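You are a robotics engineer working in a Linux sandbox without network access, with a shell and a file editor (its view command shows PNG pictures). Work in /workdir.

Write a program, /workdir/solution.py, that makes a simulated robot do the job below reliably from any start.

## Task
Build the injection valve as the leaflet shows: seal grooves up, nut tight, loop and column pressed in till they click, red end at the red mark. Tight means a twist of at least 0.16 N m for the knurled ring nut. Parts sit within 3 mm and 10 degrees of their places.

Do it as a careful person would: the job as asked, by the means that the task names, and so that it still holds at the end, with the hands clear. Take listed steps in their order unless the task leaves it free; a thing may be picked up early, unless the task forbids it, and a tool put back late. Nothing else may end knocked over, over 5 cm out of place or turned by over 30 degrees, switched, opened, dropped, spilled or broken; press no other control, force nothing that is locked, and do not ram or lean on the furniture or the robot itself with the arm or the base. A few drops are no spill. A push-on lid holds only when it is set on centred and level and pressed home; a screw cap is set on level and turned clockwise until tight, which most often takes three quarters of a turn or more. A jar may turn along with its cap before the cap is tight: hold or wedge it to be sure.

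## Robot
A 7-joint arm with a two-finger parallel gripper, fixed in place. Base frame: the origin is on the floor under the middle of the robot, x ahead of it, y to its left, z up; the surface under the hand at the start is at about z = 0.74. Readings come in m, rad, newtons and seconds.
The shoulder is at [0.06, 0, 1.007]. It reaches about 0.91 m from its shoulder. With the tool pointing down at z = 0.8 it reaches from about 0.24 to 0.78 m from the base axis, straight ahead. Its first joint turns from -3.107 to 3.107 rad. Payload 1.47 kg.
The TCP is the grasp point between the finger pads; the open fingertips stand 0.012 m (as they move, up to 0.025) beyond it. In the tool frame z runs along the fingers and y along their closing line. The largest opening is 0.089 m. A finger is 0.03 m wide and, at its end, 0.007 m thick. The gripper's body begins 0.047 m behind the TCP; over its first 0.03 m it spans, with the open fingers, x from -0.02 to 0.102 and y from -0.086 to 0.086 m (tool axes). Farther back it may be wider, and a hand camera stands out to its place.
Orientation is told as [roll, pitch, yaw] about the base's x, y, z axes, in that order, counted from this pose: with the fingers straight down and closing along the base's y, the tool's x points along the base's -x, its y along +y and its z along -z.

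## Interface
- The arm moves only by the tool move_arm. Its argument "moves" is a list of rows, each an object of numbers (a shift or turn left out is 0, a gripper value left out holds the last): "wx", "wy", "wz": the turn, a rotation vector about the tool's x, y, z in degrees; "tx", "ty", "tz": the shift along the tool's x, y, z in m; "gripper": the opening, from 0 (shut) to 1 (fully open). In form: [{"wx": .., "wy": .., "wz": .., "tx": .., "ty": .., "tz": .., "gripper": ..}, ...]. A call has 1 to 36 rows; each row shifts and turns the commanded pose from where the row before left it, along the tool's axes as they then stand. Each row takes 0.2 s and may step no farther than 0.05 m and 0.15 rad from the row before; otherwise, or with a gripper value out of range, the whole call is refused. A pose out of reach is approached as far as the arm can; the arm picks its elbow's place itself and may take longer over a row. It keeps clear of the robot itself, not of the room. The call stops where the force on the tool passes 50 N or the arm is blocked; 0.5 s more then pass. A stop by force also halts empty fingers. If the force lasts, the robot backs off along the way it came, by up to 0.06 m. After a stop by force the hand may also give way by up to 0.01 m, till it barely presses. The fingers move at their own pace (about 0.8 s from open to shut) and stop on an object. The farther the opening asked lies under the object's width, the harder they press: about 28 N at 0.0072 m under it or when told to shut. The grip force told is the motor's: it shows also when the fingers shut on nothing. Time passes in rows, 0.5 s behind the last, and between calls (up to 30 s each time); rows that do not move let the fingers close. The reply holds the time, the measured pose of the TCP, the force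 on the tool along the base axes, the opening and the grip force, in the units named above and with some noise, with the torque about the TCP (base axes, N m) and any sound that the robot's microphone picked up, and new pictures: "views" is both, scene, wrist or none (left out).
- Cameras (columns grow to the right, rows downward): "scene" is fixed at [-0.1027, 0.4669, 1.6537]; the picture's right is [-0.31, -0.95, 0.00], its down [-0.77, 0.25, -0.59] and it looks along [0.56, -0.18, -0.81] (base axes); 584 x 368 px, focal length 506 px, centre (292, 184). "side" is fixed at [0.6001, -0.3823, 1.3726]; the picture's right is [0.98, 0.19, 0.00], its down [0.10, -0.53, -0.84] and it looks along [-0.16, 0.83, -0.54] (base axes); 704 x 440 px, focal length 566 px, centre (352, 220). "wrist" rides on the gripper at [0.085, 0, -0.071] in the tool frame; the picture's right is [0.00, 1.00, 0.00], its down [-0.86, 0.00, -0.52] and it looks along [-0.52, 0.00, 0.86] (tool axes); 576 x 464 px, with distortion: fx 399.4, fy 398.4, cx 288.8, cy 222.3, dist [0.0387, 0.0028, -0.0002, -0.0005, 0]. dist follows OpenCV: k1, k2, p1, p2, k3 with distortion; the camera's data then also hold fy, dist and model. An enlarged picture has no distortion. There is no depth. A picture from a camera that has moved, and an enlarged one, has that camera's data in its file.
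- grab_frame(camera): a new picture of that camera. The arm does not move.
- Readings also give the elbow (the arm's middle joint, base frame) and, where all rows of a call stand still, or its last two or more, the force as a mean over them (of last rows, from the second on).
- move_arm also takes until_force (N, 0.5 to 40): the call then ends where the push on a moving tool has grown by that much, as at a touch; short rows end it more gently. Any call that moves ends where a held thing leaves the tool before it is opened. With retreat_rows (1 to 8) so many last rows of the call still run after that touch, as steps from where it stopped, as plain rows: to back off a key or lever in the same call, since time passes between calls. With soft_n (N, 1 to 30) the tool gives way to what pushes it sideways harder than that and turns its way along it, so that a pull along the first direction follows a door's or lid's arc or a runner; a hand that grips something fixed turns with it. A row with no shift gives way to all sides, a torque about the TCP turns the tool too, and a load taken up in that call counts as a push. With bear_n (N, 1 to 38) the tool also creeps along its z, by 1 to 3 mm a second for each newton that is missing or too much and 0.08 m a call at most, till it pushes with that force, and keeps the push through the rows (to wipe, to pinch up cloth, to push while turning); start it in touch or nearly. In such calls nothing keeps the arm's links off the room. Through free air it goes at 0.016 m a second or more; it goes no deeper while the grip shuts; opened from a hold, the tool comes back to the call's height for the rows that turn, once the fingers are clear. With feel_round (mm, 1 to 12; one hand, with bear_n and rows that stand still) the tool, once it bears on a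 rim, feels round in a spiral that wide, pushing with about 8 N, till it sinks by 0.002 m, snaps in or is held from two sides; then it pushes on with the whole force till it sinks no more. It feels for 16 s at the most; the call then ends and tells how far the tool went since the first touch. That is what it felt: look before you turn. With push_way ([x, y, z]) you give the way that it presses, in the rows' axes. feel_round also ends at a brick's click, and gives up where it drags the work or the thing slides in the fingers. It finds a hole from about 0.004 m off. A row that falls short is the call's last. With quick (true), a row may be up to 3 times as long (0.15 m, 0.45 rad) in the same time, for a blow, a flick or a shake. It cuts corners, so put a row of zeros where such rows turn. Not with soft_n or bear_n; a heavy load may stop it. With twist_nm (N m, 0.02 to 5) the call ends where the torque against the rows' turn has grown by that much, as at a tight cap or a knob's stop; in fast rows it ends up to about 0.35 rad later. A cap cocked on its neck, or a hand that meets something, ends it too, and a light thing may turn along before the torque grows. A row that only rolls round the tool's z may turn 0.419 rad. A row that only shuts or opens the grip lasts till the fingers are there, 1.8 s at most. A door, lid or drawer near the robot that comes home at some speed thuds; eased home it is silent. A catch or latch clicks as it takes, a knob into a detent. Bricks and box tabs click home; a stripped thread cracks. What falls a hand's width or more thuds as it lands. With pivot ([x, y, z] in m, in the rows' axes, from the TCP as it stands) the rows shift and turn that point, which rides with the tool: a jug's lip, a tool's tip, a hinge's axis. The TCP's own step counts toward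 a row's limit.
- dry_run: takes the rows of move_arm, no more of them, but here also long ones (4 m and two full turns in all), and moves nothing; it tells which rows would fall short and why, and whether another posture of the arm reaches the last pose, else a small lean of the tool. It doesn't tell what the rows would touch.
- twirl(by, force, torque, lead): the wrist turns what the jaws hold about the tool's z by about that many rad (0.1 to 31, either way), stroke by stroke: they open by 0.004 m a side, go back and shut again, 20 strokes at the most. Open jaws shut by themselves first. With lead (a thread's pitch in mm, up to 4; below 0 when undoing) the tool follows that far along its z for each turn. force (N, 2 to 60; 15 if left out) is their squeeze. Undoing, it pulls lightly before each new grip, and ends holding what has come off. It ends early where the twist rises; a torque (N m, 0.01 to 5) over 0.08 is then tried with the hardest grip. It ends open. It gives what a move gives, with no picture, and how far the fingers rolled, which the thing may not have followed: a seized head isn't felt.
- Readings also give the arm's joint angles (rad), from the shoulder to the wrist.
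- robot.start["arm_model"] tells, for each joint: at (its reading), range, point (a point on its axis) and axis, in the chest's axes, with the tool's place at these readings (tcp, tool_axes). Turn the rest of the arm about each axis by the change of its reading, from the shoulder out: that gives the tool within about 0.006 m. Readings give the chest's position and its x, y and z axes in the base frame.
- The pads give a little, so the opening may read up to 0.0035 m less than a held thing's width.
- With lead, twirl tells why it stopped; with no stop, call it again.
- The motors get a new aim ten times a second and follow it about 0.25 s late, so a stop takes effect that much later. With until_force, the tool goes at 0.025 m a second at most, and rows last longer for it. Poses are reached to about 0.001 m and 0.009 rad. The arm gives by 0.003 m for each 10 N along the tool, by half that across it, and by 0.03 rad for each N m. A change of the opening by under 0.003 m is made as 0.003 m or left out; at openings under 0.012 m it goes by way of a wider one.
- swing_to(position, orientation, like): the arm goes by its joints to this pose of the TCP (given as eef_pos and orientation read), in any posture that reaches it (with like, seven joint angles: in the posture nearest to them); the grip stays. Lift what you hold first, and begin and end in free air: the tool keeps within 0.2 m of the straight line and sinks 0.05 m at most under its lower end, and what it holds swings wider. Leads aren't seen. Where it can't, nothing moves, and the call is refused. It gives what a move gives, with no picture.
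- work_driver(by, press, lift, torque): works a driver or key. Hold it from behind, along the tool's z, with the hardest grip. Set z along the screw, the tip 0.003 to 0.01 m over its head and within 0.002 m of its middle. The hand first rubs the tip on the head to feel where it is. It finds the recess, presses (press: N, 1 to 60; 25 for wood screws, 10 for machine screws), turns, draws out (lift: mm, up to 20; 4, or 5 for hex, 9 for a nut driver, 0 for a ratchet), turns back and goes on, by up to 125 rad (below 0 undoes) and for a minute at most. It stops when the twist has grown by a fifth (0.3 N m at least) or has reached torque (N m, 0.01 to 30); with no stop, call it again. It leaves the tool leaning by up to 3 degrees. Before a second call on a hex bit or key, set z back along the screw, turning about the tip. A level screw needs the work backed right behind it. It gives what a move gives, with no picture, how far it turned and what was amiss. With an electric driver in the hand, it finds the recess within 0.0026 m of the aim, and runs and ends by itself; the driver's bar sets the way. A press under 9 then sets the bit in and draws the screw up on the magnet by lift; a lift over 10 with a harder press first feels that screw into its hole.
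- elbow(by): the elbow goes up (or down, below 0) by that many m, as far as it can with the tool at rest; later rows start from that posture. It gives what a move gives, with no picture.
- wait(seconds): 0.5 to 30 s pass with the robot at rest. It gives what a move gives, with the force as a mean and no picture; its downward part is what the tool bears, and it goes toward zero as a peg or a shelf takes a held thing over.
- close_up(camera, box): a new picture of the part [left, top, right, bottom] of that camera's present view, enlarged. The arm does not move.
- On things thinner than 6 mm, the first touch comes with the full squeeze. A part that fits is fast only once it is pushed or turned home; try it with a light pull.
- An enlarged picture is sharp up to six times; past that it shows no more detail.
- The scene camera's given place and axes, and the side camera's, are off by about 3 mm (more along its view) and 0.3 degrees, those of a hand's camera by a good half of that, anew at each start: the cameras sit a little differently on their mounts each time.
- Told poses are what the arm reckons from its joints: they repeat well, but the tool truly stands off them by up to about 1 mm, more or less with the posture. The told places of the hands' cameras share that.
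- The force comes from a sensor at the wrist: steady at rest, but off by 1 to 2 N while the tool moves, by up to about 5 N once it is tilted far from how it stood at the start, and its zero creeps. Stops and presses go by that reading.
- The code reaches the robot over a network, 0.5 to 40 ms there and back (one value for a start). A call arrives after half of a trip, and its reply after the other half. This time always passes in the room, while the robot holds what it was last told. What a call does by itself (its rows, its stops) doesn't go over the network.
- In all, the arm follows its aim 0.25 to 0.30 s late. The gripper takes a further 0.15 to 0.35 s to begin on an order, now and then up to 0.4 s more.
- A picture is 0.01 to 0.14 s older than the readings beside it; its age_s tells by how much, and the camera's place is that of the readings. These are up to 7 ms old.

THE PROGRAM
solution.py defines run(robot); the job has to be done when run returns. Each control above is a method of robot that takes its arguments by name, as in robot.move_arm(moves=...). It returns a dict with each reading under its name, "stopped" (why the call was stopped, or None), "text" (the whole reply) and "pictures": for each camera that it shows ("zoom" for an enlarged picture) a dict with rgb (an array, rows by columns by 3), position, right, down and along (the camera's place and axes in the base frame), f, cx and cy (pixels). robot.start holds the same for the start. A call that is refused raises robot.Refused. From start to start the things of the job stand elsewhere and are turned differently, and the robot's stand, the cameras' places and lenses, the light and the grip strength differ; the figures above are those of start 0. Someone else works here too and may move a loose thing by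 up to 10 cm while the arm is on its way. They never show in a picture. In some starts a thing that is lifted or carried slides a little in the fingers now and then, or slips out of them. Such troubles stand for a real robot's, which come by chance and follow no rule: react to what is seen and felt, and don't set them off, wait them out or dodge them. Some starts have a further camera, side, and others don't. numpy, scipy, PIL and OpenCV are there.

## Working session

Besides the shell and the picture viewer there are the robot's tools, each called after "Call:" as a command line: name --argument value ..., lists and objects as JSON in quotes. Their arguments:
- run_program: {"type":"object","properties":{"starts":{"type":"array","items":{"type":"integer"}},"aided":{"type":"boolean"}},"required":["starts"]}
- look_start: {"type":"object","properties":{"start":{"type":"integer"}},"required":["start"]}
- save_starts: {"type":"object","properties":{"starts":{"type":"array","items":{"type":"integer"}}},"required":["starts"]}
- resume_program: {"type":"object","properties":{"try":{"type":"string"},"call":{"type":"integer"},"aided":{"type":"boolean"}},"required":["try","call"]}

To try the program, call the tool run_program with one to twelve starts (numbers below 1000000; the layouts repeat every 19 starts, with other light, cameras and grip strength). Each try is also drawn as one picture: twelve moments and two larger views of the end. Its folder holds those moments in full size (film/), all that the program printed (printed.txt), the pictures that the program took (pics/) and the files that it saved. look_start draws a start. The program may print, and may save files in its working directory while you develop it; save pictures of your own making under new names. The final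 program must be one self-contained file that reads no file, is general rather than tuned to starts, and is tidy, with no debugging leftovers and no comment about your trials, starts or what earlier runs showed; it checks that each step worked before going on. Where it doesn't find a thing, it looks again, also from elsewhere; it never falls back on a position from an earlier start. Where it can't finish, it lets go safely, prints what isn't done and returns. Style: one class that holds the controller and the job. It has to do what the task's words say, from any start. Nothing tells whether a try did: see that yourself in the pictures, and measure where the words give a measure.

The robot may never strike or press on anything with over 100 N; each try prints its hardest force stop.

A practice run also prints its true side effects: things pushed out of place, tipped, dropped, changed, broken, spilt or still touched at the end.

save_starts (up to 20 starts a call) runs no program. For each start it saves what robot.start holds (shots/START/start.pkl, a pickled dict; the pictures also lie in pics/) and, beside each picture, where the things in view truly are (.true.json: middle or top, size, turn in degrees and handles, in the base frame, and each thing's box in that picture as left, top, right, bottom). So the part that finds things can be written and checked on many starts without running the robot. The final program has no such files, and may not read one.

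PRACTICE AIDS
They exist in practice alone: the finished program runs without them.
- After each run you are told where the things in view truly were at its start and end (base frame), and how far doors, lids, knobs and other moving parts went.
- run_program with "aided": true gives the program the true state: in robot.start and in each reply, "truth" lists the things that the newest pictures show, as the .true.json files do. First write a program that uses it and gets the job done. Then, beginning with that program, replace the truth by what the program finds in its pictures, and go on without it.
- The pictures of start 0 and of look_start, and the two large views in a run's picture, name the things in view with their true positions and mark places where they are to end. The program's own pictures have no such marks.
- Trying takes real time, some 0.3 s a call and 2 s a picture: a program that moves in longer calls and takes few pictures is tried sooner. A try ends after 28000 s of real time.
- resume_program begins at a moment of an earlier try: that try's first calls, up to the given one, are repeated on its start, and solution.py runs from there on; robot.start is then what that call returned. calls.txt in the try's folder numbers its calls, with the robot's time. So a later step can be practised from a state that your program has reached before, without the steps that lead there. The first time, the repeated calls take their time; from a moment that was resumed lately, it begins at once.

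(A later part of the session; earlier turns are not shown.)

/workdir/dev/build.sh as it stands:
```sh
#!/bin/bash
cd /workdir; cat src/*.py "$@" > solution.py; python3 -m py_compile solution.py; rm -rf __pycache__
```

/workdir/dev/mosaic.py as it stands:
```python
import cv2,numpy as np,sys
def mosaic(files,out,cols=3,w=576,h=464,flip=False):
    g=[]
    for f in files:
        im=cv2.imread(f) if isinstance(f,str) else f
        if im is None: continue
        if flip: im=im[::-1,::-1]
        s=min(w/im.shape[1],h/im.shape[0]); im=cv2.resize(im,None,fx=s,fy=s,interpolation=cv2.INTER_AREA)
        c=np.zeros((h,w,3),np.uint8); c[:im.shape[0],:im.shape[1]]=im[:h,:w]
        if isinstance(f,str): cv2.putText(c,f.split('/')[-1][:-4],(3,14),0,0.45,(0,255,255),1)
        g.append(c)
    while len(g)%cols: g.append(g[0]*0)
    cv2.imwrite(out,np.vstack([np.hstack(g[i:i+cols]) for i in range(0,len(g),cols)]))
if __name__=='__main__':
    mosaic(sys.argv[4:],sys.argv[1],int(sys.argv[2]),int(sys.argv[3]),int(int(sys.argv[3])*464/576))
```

Call:
run_program --starts '[1140,1141,1142,1143,1144,1145,1146,1147,1148,1149]'

```text
start 1140: the program ran to its end; ended at 498 s after 287 calls; force stops 0; side effects: none; picture: runs/048_start1140/film.png
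truly, at the start (base frame, m): thrust bearing middle [0.411, 0.308, 0.744], turned 45.0 degrees; rotor shaft middle [0.521, 0.471, 0.759], turned -120.0 degrees; rotor seal middle [0.303, 0.606, 0.744], turned 69.0 degrees; stator ring middle [0.353, 0.367, 0.753], turned 87.0 degrees; stator middle [0.299, 0.425, 0.751], turned -48.0 degrees; waste vial middle [0.616, 0.475, 0.764], turned -150.0 degrees; knurled ring nut middle [0.501, 0.158, 0.765], turned -86.0 degrees; sample loop middle [0.472, 0.606, 0.788], turned -22.0 degrees; trap column middle [0.638, 0.266, 0.747], turned 54.0 degrees; valve parts stand middle [0.448, 0.616, 0.752], turned -22.0 degrees
truly, at the end (base frame, m): thrust bearing middle [0.393, 0.47, 0.817], turned 45.0 degrees; rotor shaft middle [0.393, 0.47, 0.818], turned -45.0 degrees; rotor seal middle [0.393, 0.47, 0.835], turned 135.0 degrees; stator ring middle [0.393, 0.47, 0.826], turned 135.0 degrees; stator middle [0.393, 0.47, 0.85], turned -45.0 degrees; waste vial middle [0.481, 0.417, 0.809], turned -143.0 degrees; knurled ring nut middle [0.393, 0.47, 0.827], turned -54.0 degrees; sample loop middle [0.393, 0.47, 0.885], turned -45.0 degrees; trap column middle [0.439, 0.387, 0.797], turned -45.0 degrees; valve parts stand middle [0.448, 0.616, 0.752], turned -22.0 degrees; valve leaflet middle [0.738, 0.642, 0.873], turned -31.0 degrees
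install stator: it slipped out of the fingers
install column: the fingers missed it
The valve is built.

start 1141: the program ran to its end; ended at 488 s after 258 calls; force stops 0; side effects: none; picture: runs/048_start1141/film.png
truly, at the start (base frame, m): thrust bearing middle [0.609, 0.049, 0.744], turned -115.0 degrees; rotor shaft middle [0.642, 0.1, 0.759], turned -6.0 degrees; rotor seal middle [0.537, 0.407, 0.744], turned 117.0 degrees; stator ring middle [0.7, 0.175, 0.753], turned 130.0 degrees; stator middle [0.776, 0.045, 0.751], turned -46.0 degrees; waste vial middle [0.689, 0.101, 0.764], turned 83.0 degrees; knurled ring nut middle [0.362, 0.104, 0.765], turned 93.0 degrees; sample loop middle [0.673, 0.267, 0.788], turned -88.0 degrees; trap column middle [0.397, 0.235, 0.747], turned 179.0 degrees
truly, at the end (base frame, m): thrust bearing middle [0.56, 0.305, 0.817], turned -85.0 degrees; rotor shaft middle [0.56, 0.305, 0.818], turned -90.0 degrees; rotor seal middle [0.56, 0.305, 0.835], turned 90.0 degrees; stator ring middle [0.56, 0.305, 0.826], turned 90.0 degrees; stator middle [0.56, 0.305, 0.85], turned -91.0 degrees; waste vial middle [0.585, 0.205, 0.809], turned 99.0 degrees; knurled ring nut middle [0.56, 0.305, 0.827], turned 108.0 degrees; sample loop middle [0.56, 0.305, 0.885], turned -91.0 degrees; trap column middle [0.534, 0.213, 0.797], turned -91.0 degrees; valve parts stand middle [0.672, 0.291, 0.752], turned -88.0 degrees; valve leaflet middle [0.94, 0.188, 0.873], turned -90.0 degrees
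The valve is built.

start 1142: the program ran to its end; ended at 448 s after 225 calls; force stops 0; side effects: none; picture: runs/048_start1142/film.png
truly, at the start (base frame, m): thrust bearing middle [0.231, 0.64, 0.744], turned -162.0 degrees; rotor shaft middle [0.426, 0.743, 0.759], turned 109.0 degrees; rotor seal middle [0.177, 0.616, 0.744], turned -78.0 degrees; stator ring middle [0.267, 0.416, 0.753], turned 38.0 degrees; stator middle [0.511, 0.56, 0.751], turned 24.0 degrees; waste vial middle [0.426, 0.554, 0.764], turned -154.0 degrees; knurled ring nut middle [0.473, 0.296, 0.765], turned -42.0 degrees; sample loop middle [0.345, 0.646, 0.788], turned -35.0 degrees; trap column middle [0.571, 0.461, 0.747], turned 72.0 degrees; yellow stopcock middle [0.573, 0.268, 0.775], turned -45.0 degrees; blue stopcock middle [0.604, 0.236, 0.775], turned -45.0 degrees; red stopcock middle [0.635, 0.205, 0.775], turned -45.0 degrees; blue sorbent cartridge middle [0.607, 0.302, 0.777], turned -45.0 degrees; yellow sorbent cartridge middle [0.639, 0.271, 0.777], turned -45.0 degrees; red sorbent cartridge middle [0.67, 0.24, 0.777], turned -45.0 degrees
truly, at the end (base frame, m): thrust bearing middle [0.322, 0.541, 0.817], turned -162.0 degrees; rotor shaft middle [0.322, 0.541, 0.818], turned 135.0 degrees; rotor seal middle [0.322, 0.541, 0.835], turned -46.0 degrees; stator ring middle [0.322, 0.541, 0.826], turned -45.0 degrees; stator middle [0.322, 0.541, 0.85], turned -45.0 degrees; waste vial middle [0.426, 0.554, 0.764], turned -154.0 degrees; knurled ring nut middle [0.322, 0.541, 0.826], turned 2.0 degrees; sample loop middle [0.322, 0.541, 0.885], turned -46.0 degrees; trap column middle [0.368, 0.459, 0.797], turned -46.0 degrees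; yellow stopcock middle [0.573, 0.268, 0.775], turned -45.0 degrees; blue sorbent cartridge middle [0.607, 0.302, 0.777], turned -45.0 degrees; valve parts stand middle [0.325, 0.661, 0.752], turned -34.0 degrees; blue fraction tube middle [0.639, 0.333, 0.789], turned -45.0 degrees; blue stopcock middle [0.604, 0.236, 0.775], turned -45.0 degrees; yellow sorbent cartridge middle [0.639, 0.271, 0.777], turned -45.0 degrees; red fraction tube middle [0.67, 0.302, 0.789], turned -45.0 degrees
install column: it sits badly in the fingers
install column: it sits badly in the fingers
install column: it sits badly in the fingers
install column: it sits badly in the fingers
install column: it sits badly in the fingers
install column: it sits badly in the fingers
install column: it sits badly in the fingers
Not fitted: trap column, waste vial

start 1143: the program ran to its end; ended at 513 s after 254 calls; force stops 0; side effects: none; picture: runs/048_start1143/film.png
truly, at the start (base frame, m): thrust bearing middle [0.643, 0.132, 0.744], turned 65.0 degrees; rotor shaft middle [0.712, 0.099, 0.759], turned 25.0 degrees; rotor seal middle [0.457, 0.271, 0.744], turned -125.0 degrees; stator ring middle [0.742, 0.298, 0.753], turned 89.0 degrees; stator middle [0.425, 0.164, 0.751], turned 19.0 degrees; waste vial middle [0.563, 0.012, 0.764], turned 9.0 degrees; knurled ring nut middle [0.462, 0.021, 0.765], turned 100.0 degrees; sample loop middle [0.674, 0.275, 0.788], turned -80.0 degrees; trap column middle [0.645, 0.022, 0.747], turned 169.0 degrees
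truly, at the end (base frame, m): thrust bearing middle [0.56, 0.205, 0.817], turned 78.0 degrees; rotor shaft middle [0.56, 0.205, 0.818], turned 90.0 degrees; rotor seal middle [0.561, 0.205, 0.835], turned -90.0 degrees; stator ring middle [0.56, 0.205, 0.826], turned 90.0 degrees; stator middle [0.56, 0.205, 0.85], turned 89.0 degrees; waste vial middle [0.585, 0.105, 0.809], turned 11.0 degrees; knurled ring nut middle [0.56, 0.205, 0.827], turned 134.0 degrees; sample loop middle [0.56, 0.205, 0.885], turned -91.0 degrees; trap column middle [0.534, 0.113, 0.797], turned -90.0 degrees; valve parts stand middle [0.67, 0.3, 0.752], turned -80.0 degrees; valve leaflet middle [0.89, 0.166, 0.873], turned -91.0 degrees
The valve is built.

start 1144: the program ran to its end; ended at 529 s after 268 calls; force stops 0; side effects: none; picture: runs/048_start1144/film.png
truly, at the start (base frame, m): thrust bearing middle [0.66, 0.522, 0.744], turned 125.0 degrees; rotor shaft middle [0.276, 0.514, 0.759], turned -124.0 degrees; rotor seal middle [0.334, 0.549, 0.744], turned -129.0 degrees; stator ring middle [0.517, 0.704, 0.753], turned 80.0 degrees; stator middle [0.31, 0.44, 0.751], turned 61.0 degrees; waste vial middle [0.461, 0.338, 0.764], turned -151.0 degrees; knurled ring nut middle [0.429, 0.194, 0.765], turned -156.0 degrees; sample loop middle [0.449, 0.594, 0.788], turned -58.0 degrees; trap column middle [0.602, 0.309, 0.747], turned -107.0 degrees
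truly, at the end (base frame, m): thrust bearing middle [0.464, 0.47, 0.817], turned 124.0 degrees; rotor shaft middle [0.463, 0.471, 0.818], turned 135.0 degrees; rotor seal middle [0.464, 0.471, 0.835], turned 135.0 degrees; stator ring middle [0.464, 0.47, 0.826], turned 135.0 degrees; stator middle [0.464, 0.47, 0.85], turned 135.0 degrees; waste vial middle [0.551, 0.417, 0.809], turned -148.0 degrees; knurled ring nut middle [0.463, 0.47, 0.827], turned -134.0 degrees; sample loop middle [0.464, 0.47, 0.885], turned -46.0 degrees; trap column middle [0.51, 0.387, 0.797], turned -45.0 degrees; valve parts stand middle [0.435, 0.616, 0.752], turned -57.0 degrees
The valve is built.

start 1145: the program ran to its end; ended at 474 s after 259 calls; force stops 0; side effects: none; picture: runs/048_start1145/film.png
truly, at the start (base frame, m): thrust bearing middle [0.571, 0.24, 0.744], turned 80.0 degrees; rotor shaft middle [0.523, 0.517, 0.759], turned 149.0 degrees; rotor seal middle [0.18, 0.376, 0.744], turned -40.0 degrees; stator ring middle [0.3, 0.437, 0.753], turned 164.0 degrees; stator middle [0.655, 0.247, 0.751], turned -108.0 degrees; waste vial middle [0.627, 0.428, 0.764], turned -54.0 degrees; knurled ring nut middle [0.499, 0.13, 0.765], turned 133.0 degrees; sample loop middle [0.438, 0.569, 0.788], turned -63.0 degrees; trap column middle [0.57, 0.428, 0.747], turned 135.0 degrees
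truly, at the end (base frame, m): thrust bearing middle [0.428, 0.435, 0.817], turned 94.0 degrees; rotor shaft middle [0.428, 0.435, 0.818], turned 135.0 degrees; rotor seal middle [0.428, 0.435, 0.835], turned -45.0 degrees; stator ring middle [0.428, 0.435, 0.826], turned 135.0 degrees; stator middle [0.428, 0.434, 0.85], turned -45.0 degrees; waste vial middle [0.516, 0.382, 0.809], turned -82.0 degrees; knurled ring nut middle [0.428, 0.435, 0.827], turned 165.0 degrees; sample loop middle [0.428, 0.434, 0.885], turned -46.0 degrees; trap column middle [0.475, 0.351, 0.797], turned -45.0 degrees; valve parts stand middle [0.426, 0.591, 0.752], turned -63.0 degrees; valve leaflet middle [0.715, 0.559, 0.873], turned -52.0 degrees
The valve is built.

start 1146: the program ran to its end; ended at 713 s after 410 calls; force stops 0; side effects: none; picture: runs/048_start1146/film.png
truly, at the start (base frame, m): thrust bearing middle [0.322, 0.591, 0.744], turned -34.0 degrees; rotor shaft middle [0.465, 0.737, 0.759], turned 18.0 degrees; rotor seal middle [0.29, 0.456, 0.744], turned 145.0 degrees; stator ring middle [0.429, 0.269, 0.753], turned 54.0 degrees; stator middle [0.256, 0.397, 0.751], turned 55.0 degrees; waste vial middle [0.563, 0.461, 0.764], turned 23.0 degrees; knurled ring nut middle [0.387, 0.204, 0.765], turned 139.0 degrees; sample loop middle [0.445, 0.584, 0.788], turned -39.0 degrees; trap column middle [0.544, 0.294, 0.747], turned 58.0 degrees
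truly, at the end (base frame, m): thrust bearing middle [0.393, 0.47, 0.817], turned -49.0 degrees; rotor shaft middle [0.392, 0.47, 0.818], turned -45.0 degrees; rotor seal middle [0.392, 0.47, 0.835], turned 135.0 degrees; stator ring middle [0.392, 0.47, 0.826], turned -45.0 degrees; stator middle [0.393, 0.47, 0.85], turned 135.0 degrees; waste vial middle [0.481, 0.417, 0.809], turned 31.0 degrees; knurled ring nut middle [0.393, 0.47, 0.827], turned 154.0 degrees; sample loop middle [0.393, 0.47, 0.885], turned -45.0 degrees; trap column middle [0.439, 0.387, 0.797], turned -45.0 degrees; valve parts stand middle [0.426, 0.6, 0.752], turned -39.0 degrees; valve leaflet middle [0.729, 0.613, 0.873], turned -60.0 degrees
install rotor: it slipped out of the fingers
install rotor: it slipped out of the fingers
install rotor: it sits badly in the fingers
install ring: it slipped out of the fingers
install ring: it slipped out of the fingers
The valve is built.

start 1147: the program ran to its end; ended at 953 s after 709 calls; force stops 0; side effects: none; picture: runs/048_start1147/film.png
truly, at the start (base frame, m): thrust bearing middle [0.165, 0.41, 0.744], turned 1.0 degrees; rotor shaft middle [0.416, 0.573, 0.759], turned -28.0 degrees; rotor seal middle [0.228, 0.398, 0.744], turned 128.0 degrees; stator ring middle [0.468, 0.528, 0.753], turned 39.0 degrees; stator middle [0.286, 0.42, 0.751], turned 142.0 degrees; waste vial middle [0.547, 0.597, 0.764], turned -102.0 degrees; knurled ring nut middle [0.469, 0.336, 0.765], turned -60.0 degrees; sample loop middle [0.376, 0.653, 0.788], turned -24.0 degrees; trap column middle [0.535, 0.469, 0.747], turned 124.0 degrees; yellow stopcock middle [0.609, 0.232, 0.775], turned -45.0 degrees;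 blue stopcock middle [0.64, 0.201, 0.775], turned -45.0 degrees; red stopcock middle [0.671, 0.17, 0.775], turned -45.0 degrees; blue sorbent cartridge middle [0.643, 0.266, 0.777], turned -45.0 degrees; yellow sorbent cartridge middle [0.674, 0.235, 0.777], turned -45.0 degrees
truly, at the end (base frame, m): thrust bearing middle [0.225, 0.397, 0.752], turned 154.0 degrees; rotor shaft middle [0.416, 0.573, 0.759], turned -28.0 degrees; rotor seal middle [0.23, 0.398, 0.744], turned 128.0 degrees; stator ring middle [0.468, 0.528, 0.753], turned 39.0 degrees; stator middle [0.286, 0.42, 0.751], turned 142.0 degrees; waste vial middle [0.547, 0.597, 0.764], turned -102.0 degrees; knurled ring nut middle [0.469, 0.336, 0.765], turned -60.0 degrees; sample loop middle [0.378, 0.659, 0.788], turned -24.0 degrees; trap column middle [0.535, 0.469, 0.747], turned 124.0 degrees; valve parts stand middle [0.353, 0.664, 0.752], turned -24.0 degrees
install bearing: it slipped out of the fingers
install bearing: it was not found
install bearing: there is no way to get at it
install bearing: there is no way to get at it
install bearing: there is no way to get at it
install bearing: there is no way to get at it
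install bearing: there is no way to get at it
Not fitted: thrust bearing, rotor shaft, rotor seal, stator ring, stator, ring nut, sample loop, trap column, waste vial

start 1148: the program ran to its end; ended at 521 s after 258 calls; force stops 0; side effects: none; picture: runs/048_start1148/film.png
truly, at the start (base frame, m): thrust bearing middle [0.688, 0.056, 0.744], turned -109.0 degrees; rotor shaft middle [0.59, 0.01, 0.759], turned 18.0 degrees; rotor seal middle [0.603, 0.317, 0.744], turned -166.0 degrees; stator ring middle [0.42, 0.24, 0.753], turned -139.0 degrees; stator middle [0.645, 0.216, 0.751], turned -101.0 degrees; waste vial middle [0.455, 0.039, 0.764], turned -64.0 degrees; knurled ring nut middle [0.446, -0.078, 0.765], turned -21.0 degrees; sample loop middle [0.741, 0.259, 0.788], turned -69.0 degrees; trap column middle [0.723, -0.006, 0.747], turned -147.0 degrees; yellow stopcock middle [0.544, -0.166, 0.775], turned -90.0 degrees; blue sorbent cartridge middle [0.593, -0.166, 0.777], turned -90.0 degrees; blue stopcock middle [0.544, -0.21, 0.775], turned -90.0 degrees; blue fraction tube middle [0.637, -0.166, 0.789], turned -90.0 degrees; yellow sorbent cartridge middle [0.593, -0.21, 0.777], turned -90.0 degrees; red stopcock middle [0.544, -0.254, 0.775], turned -90.0 degrees; red fraction tube middle [0.637, -0.21, 0.789], turned -90.0 degrees
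truly, at the end (base frame, m): thrust bearing middle [0.56, 0.205, 0.817], turned -77.0 degrees; rotor shaft middle [0.56, 0.205, 0.818], turned 89.0 degrees; rotor seal middle [0.56, 0.205, 0.835], turned -91.0 degrees; stator ring middle [0.56, 0.205, 0.826], turned -90.0 degrees; stator middle [0.56, 0.205, 0.85], turned -90.0 degrees; waste vial middle [0.585, 0.105, 0.809], turned -72.0 degrees; knurled ring nut middle [0.56, 0.205, 0.827], turned 29.0 degrees; sample loop middle [0.56, 0.205, 0.885], turned -90.0 degrees; trap column middle [0.534, 0.113, 0.797], turned -90.0 degrees; valve parts stand middle [0.732, 0.282, 0.752], turned -69.0 degrees; valve leaflet middle [0.928, 0.12, 0.873], turned -82.0 degrees
install nut: it is not tight
The valve is built.

start 1149: the program ran to its end; ended at 602 s after 316 calls; force stops 0; side effects: none; picture: runs/048_start1149/film.png
truly, at the start (base frame, m): thrust bearing middle [0.4, 0.104, 0.744], turned -155.0 degrees; rotor shaft middle [0.652, 0.214, 0.759], turned -28.0 degrees; rotor seal middle [0.521, 0.326, 0.744], turned -56.0 degrees; stator ring middle [0.473, 0.206, 0.753], turned 46.0 degrees; stator middle [0.746, 0.05, 0.751], turned -102.0 degrees; waste vial middle [0.663, 0.115, 0.764], turned 134.0 degrees; knurled ring nut middle [0.382, -0.05, 0.765], turned -69.0 degrees; sample loop middle [0.738, 0.206, 0.788], turned -99.0 degrees; trap column middle [0.576, -0.07, 0.747], turned 126.0 degrees
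truly, at the end (base frame, m): thrust bearing middle [0.56, 0.205, 0.817], turned -137.0 degrees; rotor shaft middle [0.56, 0.205, 0.818], turned -90.0 degrees; rotor seal middle [0.56, 0.205, 0.835], turned -91.0 degrees; stator ring middle [0.56, 0.205, 0.826], turned -90.0 degrees; stator middle [0.56, 0.205, 0.85], turned -90.0 degrees; waste vial middle [0.584, 0.105, 0.809], turned 117.0 degrees; knurled ring nut middle [0.56, 0.205, 0.827], turned -18.0 degrees; sample loop middle [0.56, 0.205, 0.885], turned -90.0 degrees; trap column middle [0.534, 0.113, 0.797], turned -91.0 degrees; valve parts stand middle [0.742, 0.23, 0.752], turned -98.0 degrees; valve leaflet middle [0.937, 0.062, 0.873], turned -85.0 degrees
install rotor: it slipped out of the fingers
The valve is built.
```

```bash
cd /workdir && dev/build.sh dev/hooks.py; tail -22 runs/048_start1142/calls.txt | tr '\n' ';'; ls runs/048_start1142/pics | grep png | sort -n | tail -4; python3 dev/mosaic.py m.png 3 500 $(ls runs/048_start1142/pics/*zoom.png | sort -t/ -k4 -n | tail -3)
```

```text
204 403.4 s close_up;205 407.7 s move_arm;206 409.8 s move_arm;207 409.8 s close_up;208 411.7 s move_arm;209 413.8 s move_arm;210 414.9 s move_arm;211 416.3 s move_arm;212 422.6 s move_arm;213 422.6 s close_up;214 424.5 s move_arm;215 425.9 s move_arm;216 427.3 s move_arm;217 428.7 s move_arm;218 430.1 s move_arm;219 431.5 s move_arm;220 432.9 s move_arm;221 440.7 s move_arm;222 443.5 s move_arm;223 444.6 s move_arm;224 446.1 s move_arm;225 448.0 s move_arm;226_zoom.png
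237_zoom.png
240_zoom.png
247_zoom.png
```

View /workdir/m.png

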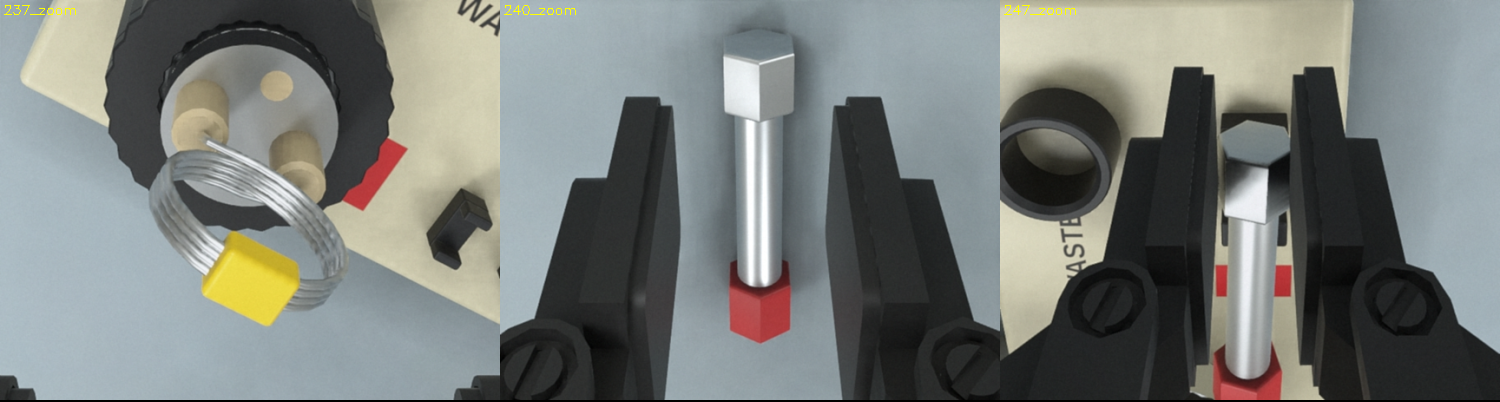

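Call:
run_program --starts '[1142,1147,1148,1140]' --aided true

```text
start 1142: the program ran to its end; ended at 479 s after 254 calls; force stops 0; side effects: none; picture: runs/049_start1142/film.png
truly, at the start (base frame, m): thrust bearing middle [0.231, 0.64, 0.744], turned -162.0 degrees; rotor shaft middle [0.426, 0.743, 0.759], turned 109.0 degrees; rotor seal middle [0.177, 0.616, 0.744], turned -78.0 degrees; stator ring middle [0.267, 0.416, 0.753], turned 38.0 degrees; stator middle [0.511, 0.56, 0.751], turned 24.0 degrees; waste vial middle [0.426, 0.554, 0.764], turned -154.0 degrees; knurled ring nut middle [0.473, 0.296, 0.765], turned -42.0 degrees; sample loop middle [0.345, 0.646, 0.788], turned -35.0 degrees; trap column middle [0.571, 0.461, 0.747], turned 72.0 degrees; yellow stopcock middle [0.573, 0.268, 0.775], turned -45.0 degrees; blue stopcock middle [0.604, 0.236, 0.775], turned -45.0 degrees; red stopcock middle [0.635, 0.205, 0.775], turned -45.0 degrees; blue sorbent cartridge middle [0.607, 0.302, 0.777], turned -45.0 degrees; yellow sorbent cartridge middle [0.639, 0.271, 0.777], turned -45.0 degrees; red sorbent cartridge middle [0.67, 0.24, 0.777], turned -45.0 degrees
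truly, at the end (base frame, m): thrust bearing middle [0.322, 0.541, 0.817], turned -162.0 degrees; rotor shaft middle [0.322, 0.541, 0.818], turned 134.0 degrees; rotor seal middle [0.322, 0.541, 0.835], turned -46.0 degrees; stator ring middle [0.322, 0.541, 0.826], turned -45.0 degrees; stator middle [0.322, 0.541, 0.85], turned -45.0 degrees; waste vial middle [0.41, 0.488, 0.809], turned -170.0 degrees; knurled ring nut middle [0.322, 0.541, 0.826], turned 3.0 degrees; sample loop middle [0.322, 0.541, 0.885], turned -45.0 degrees; trap column middle [0.369, 0.457, 0.797], turned -45.0 degrees; valve parts stand middle [0.325, 0.66, 0.752], turned -35.0 degrees
The valve is built.

start 1147: the program ran to its end; ended at 564 s after 302 calls; force stops 0; side effects: none; picture: runs/049_start1147/film.png
truly, at the start (base frame, m): thrust bearing middle [0.165, 0.41, 0.744], turned 1.0 degrees; rotor shaft middle [0.416, 0.573, 0.759], turned -28.0 degrees; rotor seal middle [0.228, 0.398, 0.744], turned 128.0 degrees; stator ring middle [0.468, 0.528, 0.753], turned 39.0 degrees; stator middle [0.286, 0.42, 0.751], turned 142.0 degrees; waste vial middle [0.547, 0.597, 0.764], turned -102.0 degrees; knurled ring nut middle [0.469, 0.336, 0.765], turned -60.0 degrees; sample loop middle [0.376, 0.653, 0.788], turned -24.0 degrees; trap column middle [0.535, 0.469, 0.747], turned 124.0 degrees; yellow stopcock middle [0.609, 0.232, 0.775], turned -45.0 degrees; blue stopcock middle [0.64, 0.201, 0.775], turned -45.0 degrees; red stopcock middle [0.671, 0.17, 0.775], turned -45.0 degrees; blue sorbent cartridge middle [0.643, 0.266, 0.777], turned -45.0 degrees; yellow sorbent cartridge middle [0.674, 0.235, 0.777], turned -45.0 degrees
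truly, at the end (base frame, m): thrust bearing middle [0.357, 0.506, 0.817], turned 120.0 degrees; rotor shaft middle [0.357, 0.506, 0.818], turned -45.0 degrees; rotor seal middle [0.357, 0.505, 0.835], turned 135.0 degrees; stator ring middle [0.357, 0.505, 0.826], turned -45.0 degrees; stator middle [0.358, 0.506, 0.85], turned 134.0 degrees; waste vial middle [0.445, 0.452, 0.809], turned -101.0 degrees; knurled ring nut middle [0.357, 0.506, 0.827], turned -54.0 degrees; sample loop middle [0.358, 0.506, 0.885], turned -45.0 degrees; trap column middle [0.404, 0.422, 0.797], turned -45.0 degrees; valve parts stand middle [0.353, 0.664, 0.752], turned -24.0 degrees; blue sorbent cartridge middle [0.643, 0.266, 0.777], turned -45.0 degrees; blue fraction tube middle [0.674, 0.298, 0.789], turned -45.0 degrees; yellow stopcock middle [0.609, 0.232, 0.775], turned -45.0 degrees; yellow sorbent cartridge middle [0.674, 0.235, 0.777], turned -45.0 degrees; red fraction tube middle [0.705, 0.266, 0.789], turned -45.0 degrees; blue stopcock middle [0.64, 0.201, 0.775], turned -45.0 degrees
install bearing: it slipped out of the fingers | The valve is built.

start 1148: the program ran to its end; ended at 473 s after 245 calls; force stops 0; side effects: none; picture: runs/049_start1148/film.png
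truly, at the start (base frame, m): thrust bearing middle [0.688, 0.056, 0.744], turned -109.0 degrees; rotor shaft middle [0.59, 0.01, 0.759], turned 18.0 degrees; rotor seal middle [0.603, 0.317, 0.744], turned -166.0 degrees; stator ring middle [0.42, 0.24, 0.753], turned -139.0 degrees; stator middle [0.645, 0.216, 0.751], turned -101.0 degrees; waste vial middle [0.455, 0.039, 0.764], turned -64.0 degrees; knurled ring nut middle [0.446, -0.078, 0.765], turned -21.0 degrees; sample loop middle [0.741, 0.259, 0.788], turned -69.0 degrees; trap column middle [0.723, -0.006, 0.747], turned -147.0 degrees; yellow stopcock middle [0.544, -0.166, 0.775], turned -90.0 degrees; blue sorbent cartridge middle [0.593, -0.166, 0.777], turned -90.0 degrees; blue stopcock middle [0.544, -0.21, 0.775], turned -90.0 degrees; blue fraction tube middle [0.637, -0.166, 0.789], turned -90.0 degrees; yellow sorbent cartridge middle [0.593, -0.21, 0.777], turned -90.0 degrees; red stopcock middle [0.544, -0.254, 0.775], turned -90.0 degrees; red fraction tube middle [0.637, -0.21, 0.789], turned -90.0 degrees
truly, at the end (base frame, m): thrust bearing middle [0.56, 0.205, 0.817], turned -78.0 degrees; rotor shaft middle [0.56, 0.205, 0.818], turned 90.0 degrees; rotor seal middle [0.561, 0.205, 0.835], turned -90.0 degrees; stator ring middle [0.56, 0.205, 0.826], turned -90.0 degrees; stator middle [0.56, 0.205, 0.85], turned -91.0 degrees; waste vial middle [0.585, 0.105, 0.809], turned -72.0 degrees; knurled ring nut middle [0.56, 0.205, 0.827], turned 30.0 degrees; sample loop middle [0.56, 0.205, 0.885], turned -90.0 degrees; trap column middle [0.534, 0.113, 0.797], turned -90.0 degrees; valve parts stand middle [0.732, 0.282, 0.752], turned -69.0 degrees; valve leaflet middle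 [0.928, 0.12, 0.873], turned -82.0 degrees
The valve is built.

start 1140: the program ran to its end; ended at 493 s after 273 calls; force stops 0; side effects: none; picture: runs/049_start1140/film.png
truly, at the start (base frame, m): thrust bearing middle [0.411, 0.308, 0.744], turned 45.0 degrees; rotor shaft middle [0.521, 0.471, 0.759], turned -120.0 degrees; rotor seal middle [0.303, 0.606, 0.744], turned 69.0 degrees; stator ring middle [0.353, 0.367, 0.753], turned 87.0 degrees; stator middle [0.299, 0.425, 0.751], turned -48.0 degrees; waste vial middle [0.616, 0.475, 0.764], turned -150.0 degrees; knurled ring nut middle [0.501, 0.158, 0.765], turned -86.0 degrees; sample loop middle [0.472, 0.606, 0.788], turned -22.0 degrees; trap column middle [0.638, 0.266, 0.747], turned 54.0 degrees; valve parts stand middle [0.448, 0.616, 0.752], turned -22.0 degrees
truly, at the end (base frame, m): thrust bearing middle [0.393, 0.471, 0.817], turned 44.0 degrees; rotor shaft middle [0.392, 0.471, 0.818], turned -45.0 degrees; rotor seal middle [0.392, 0.471, 0.835], turned 135.0 degrees; stator ring middle [0.392, 0.471, 0.826], turned 135.0 degrees; stator middle [0.392, 0.47, 0.85], turned -45.0 degrees; waste vial middle [0.481, 0.417, 0.809], turned -147.0 degrees; knurled ring nut middle [0.393, 0.47, 0.827], turned -54.0 degrees; sample loop middle [0.392, 0.47, 0.885], turned -46.0 degrees; trap column middle [0.439, 0.387, 0.797], turned -45.0 degrees; valve parts stand middle [0.448, 0.616, 0.752], turned -22.0 degrees; valve leaflet middle [0.738, 0.642, 0.873], turned -31.0 degrees
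install column: the fingers missed it | The valve is built.
```

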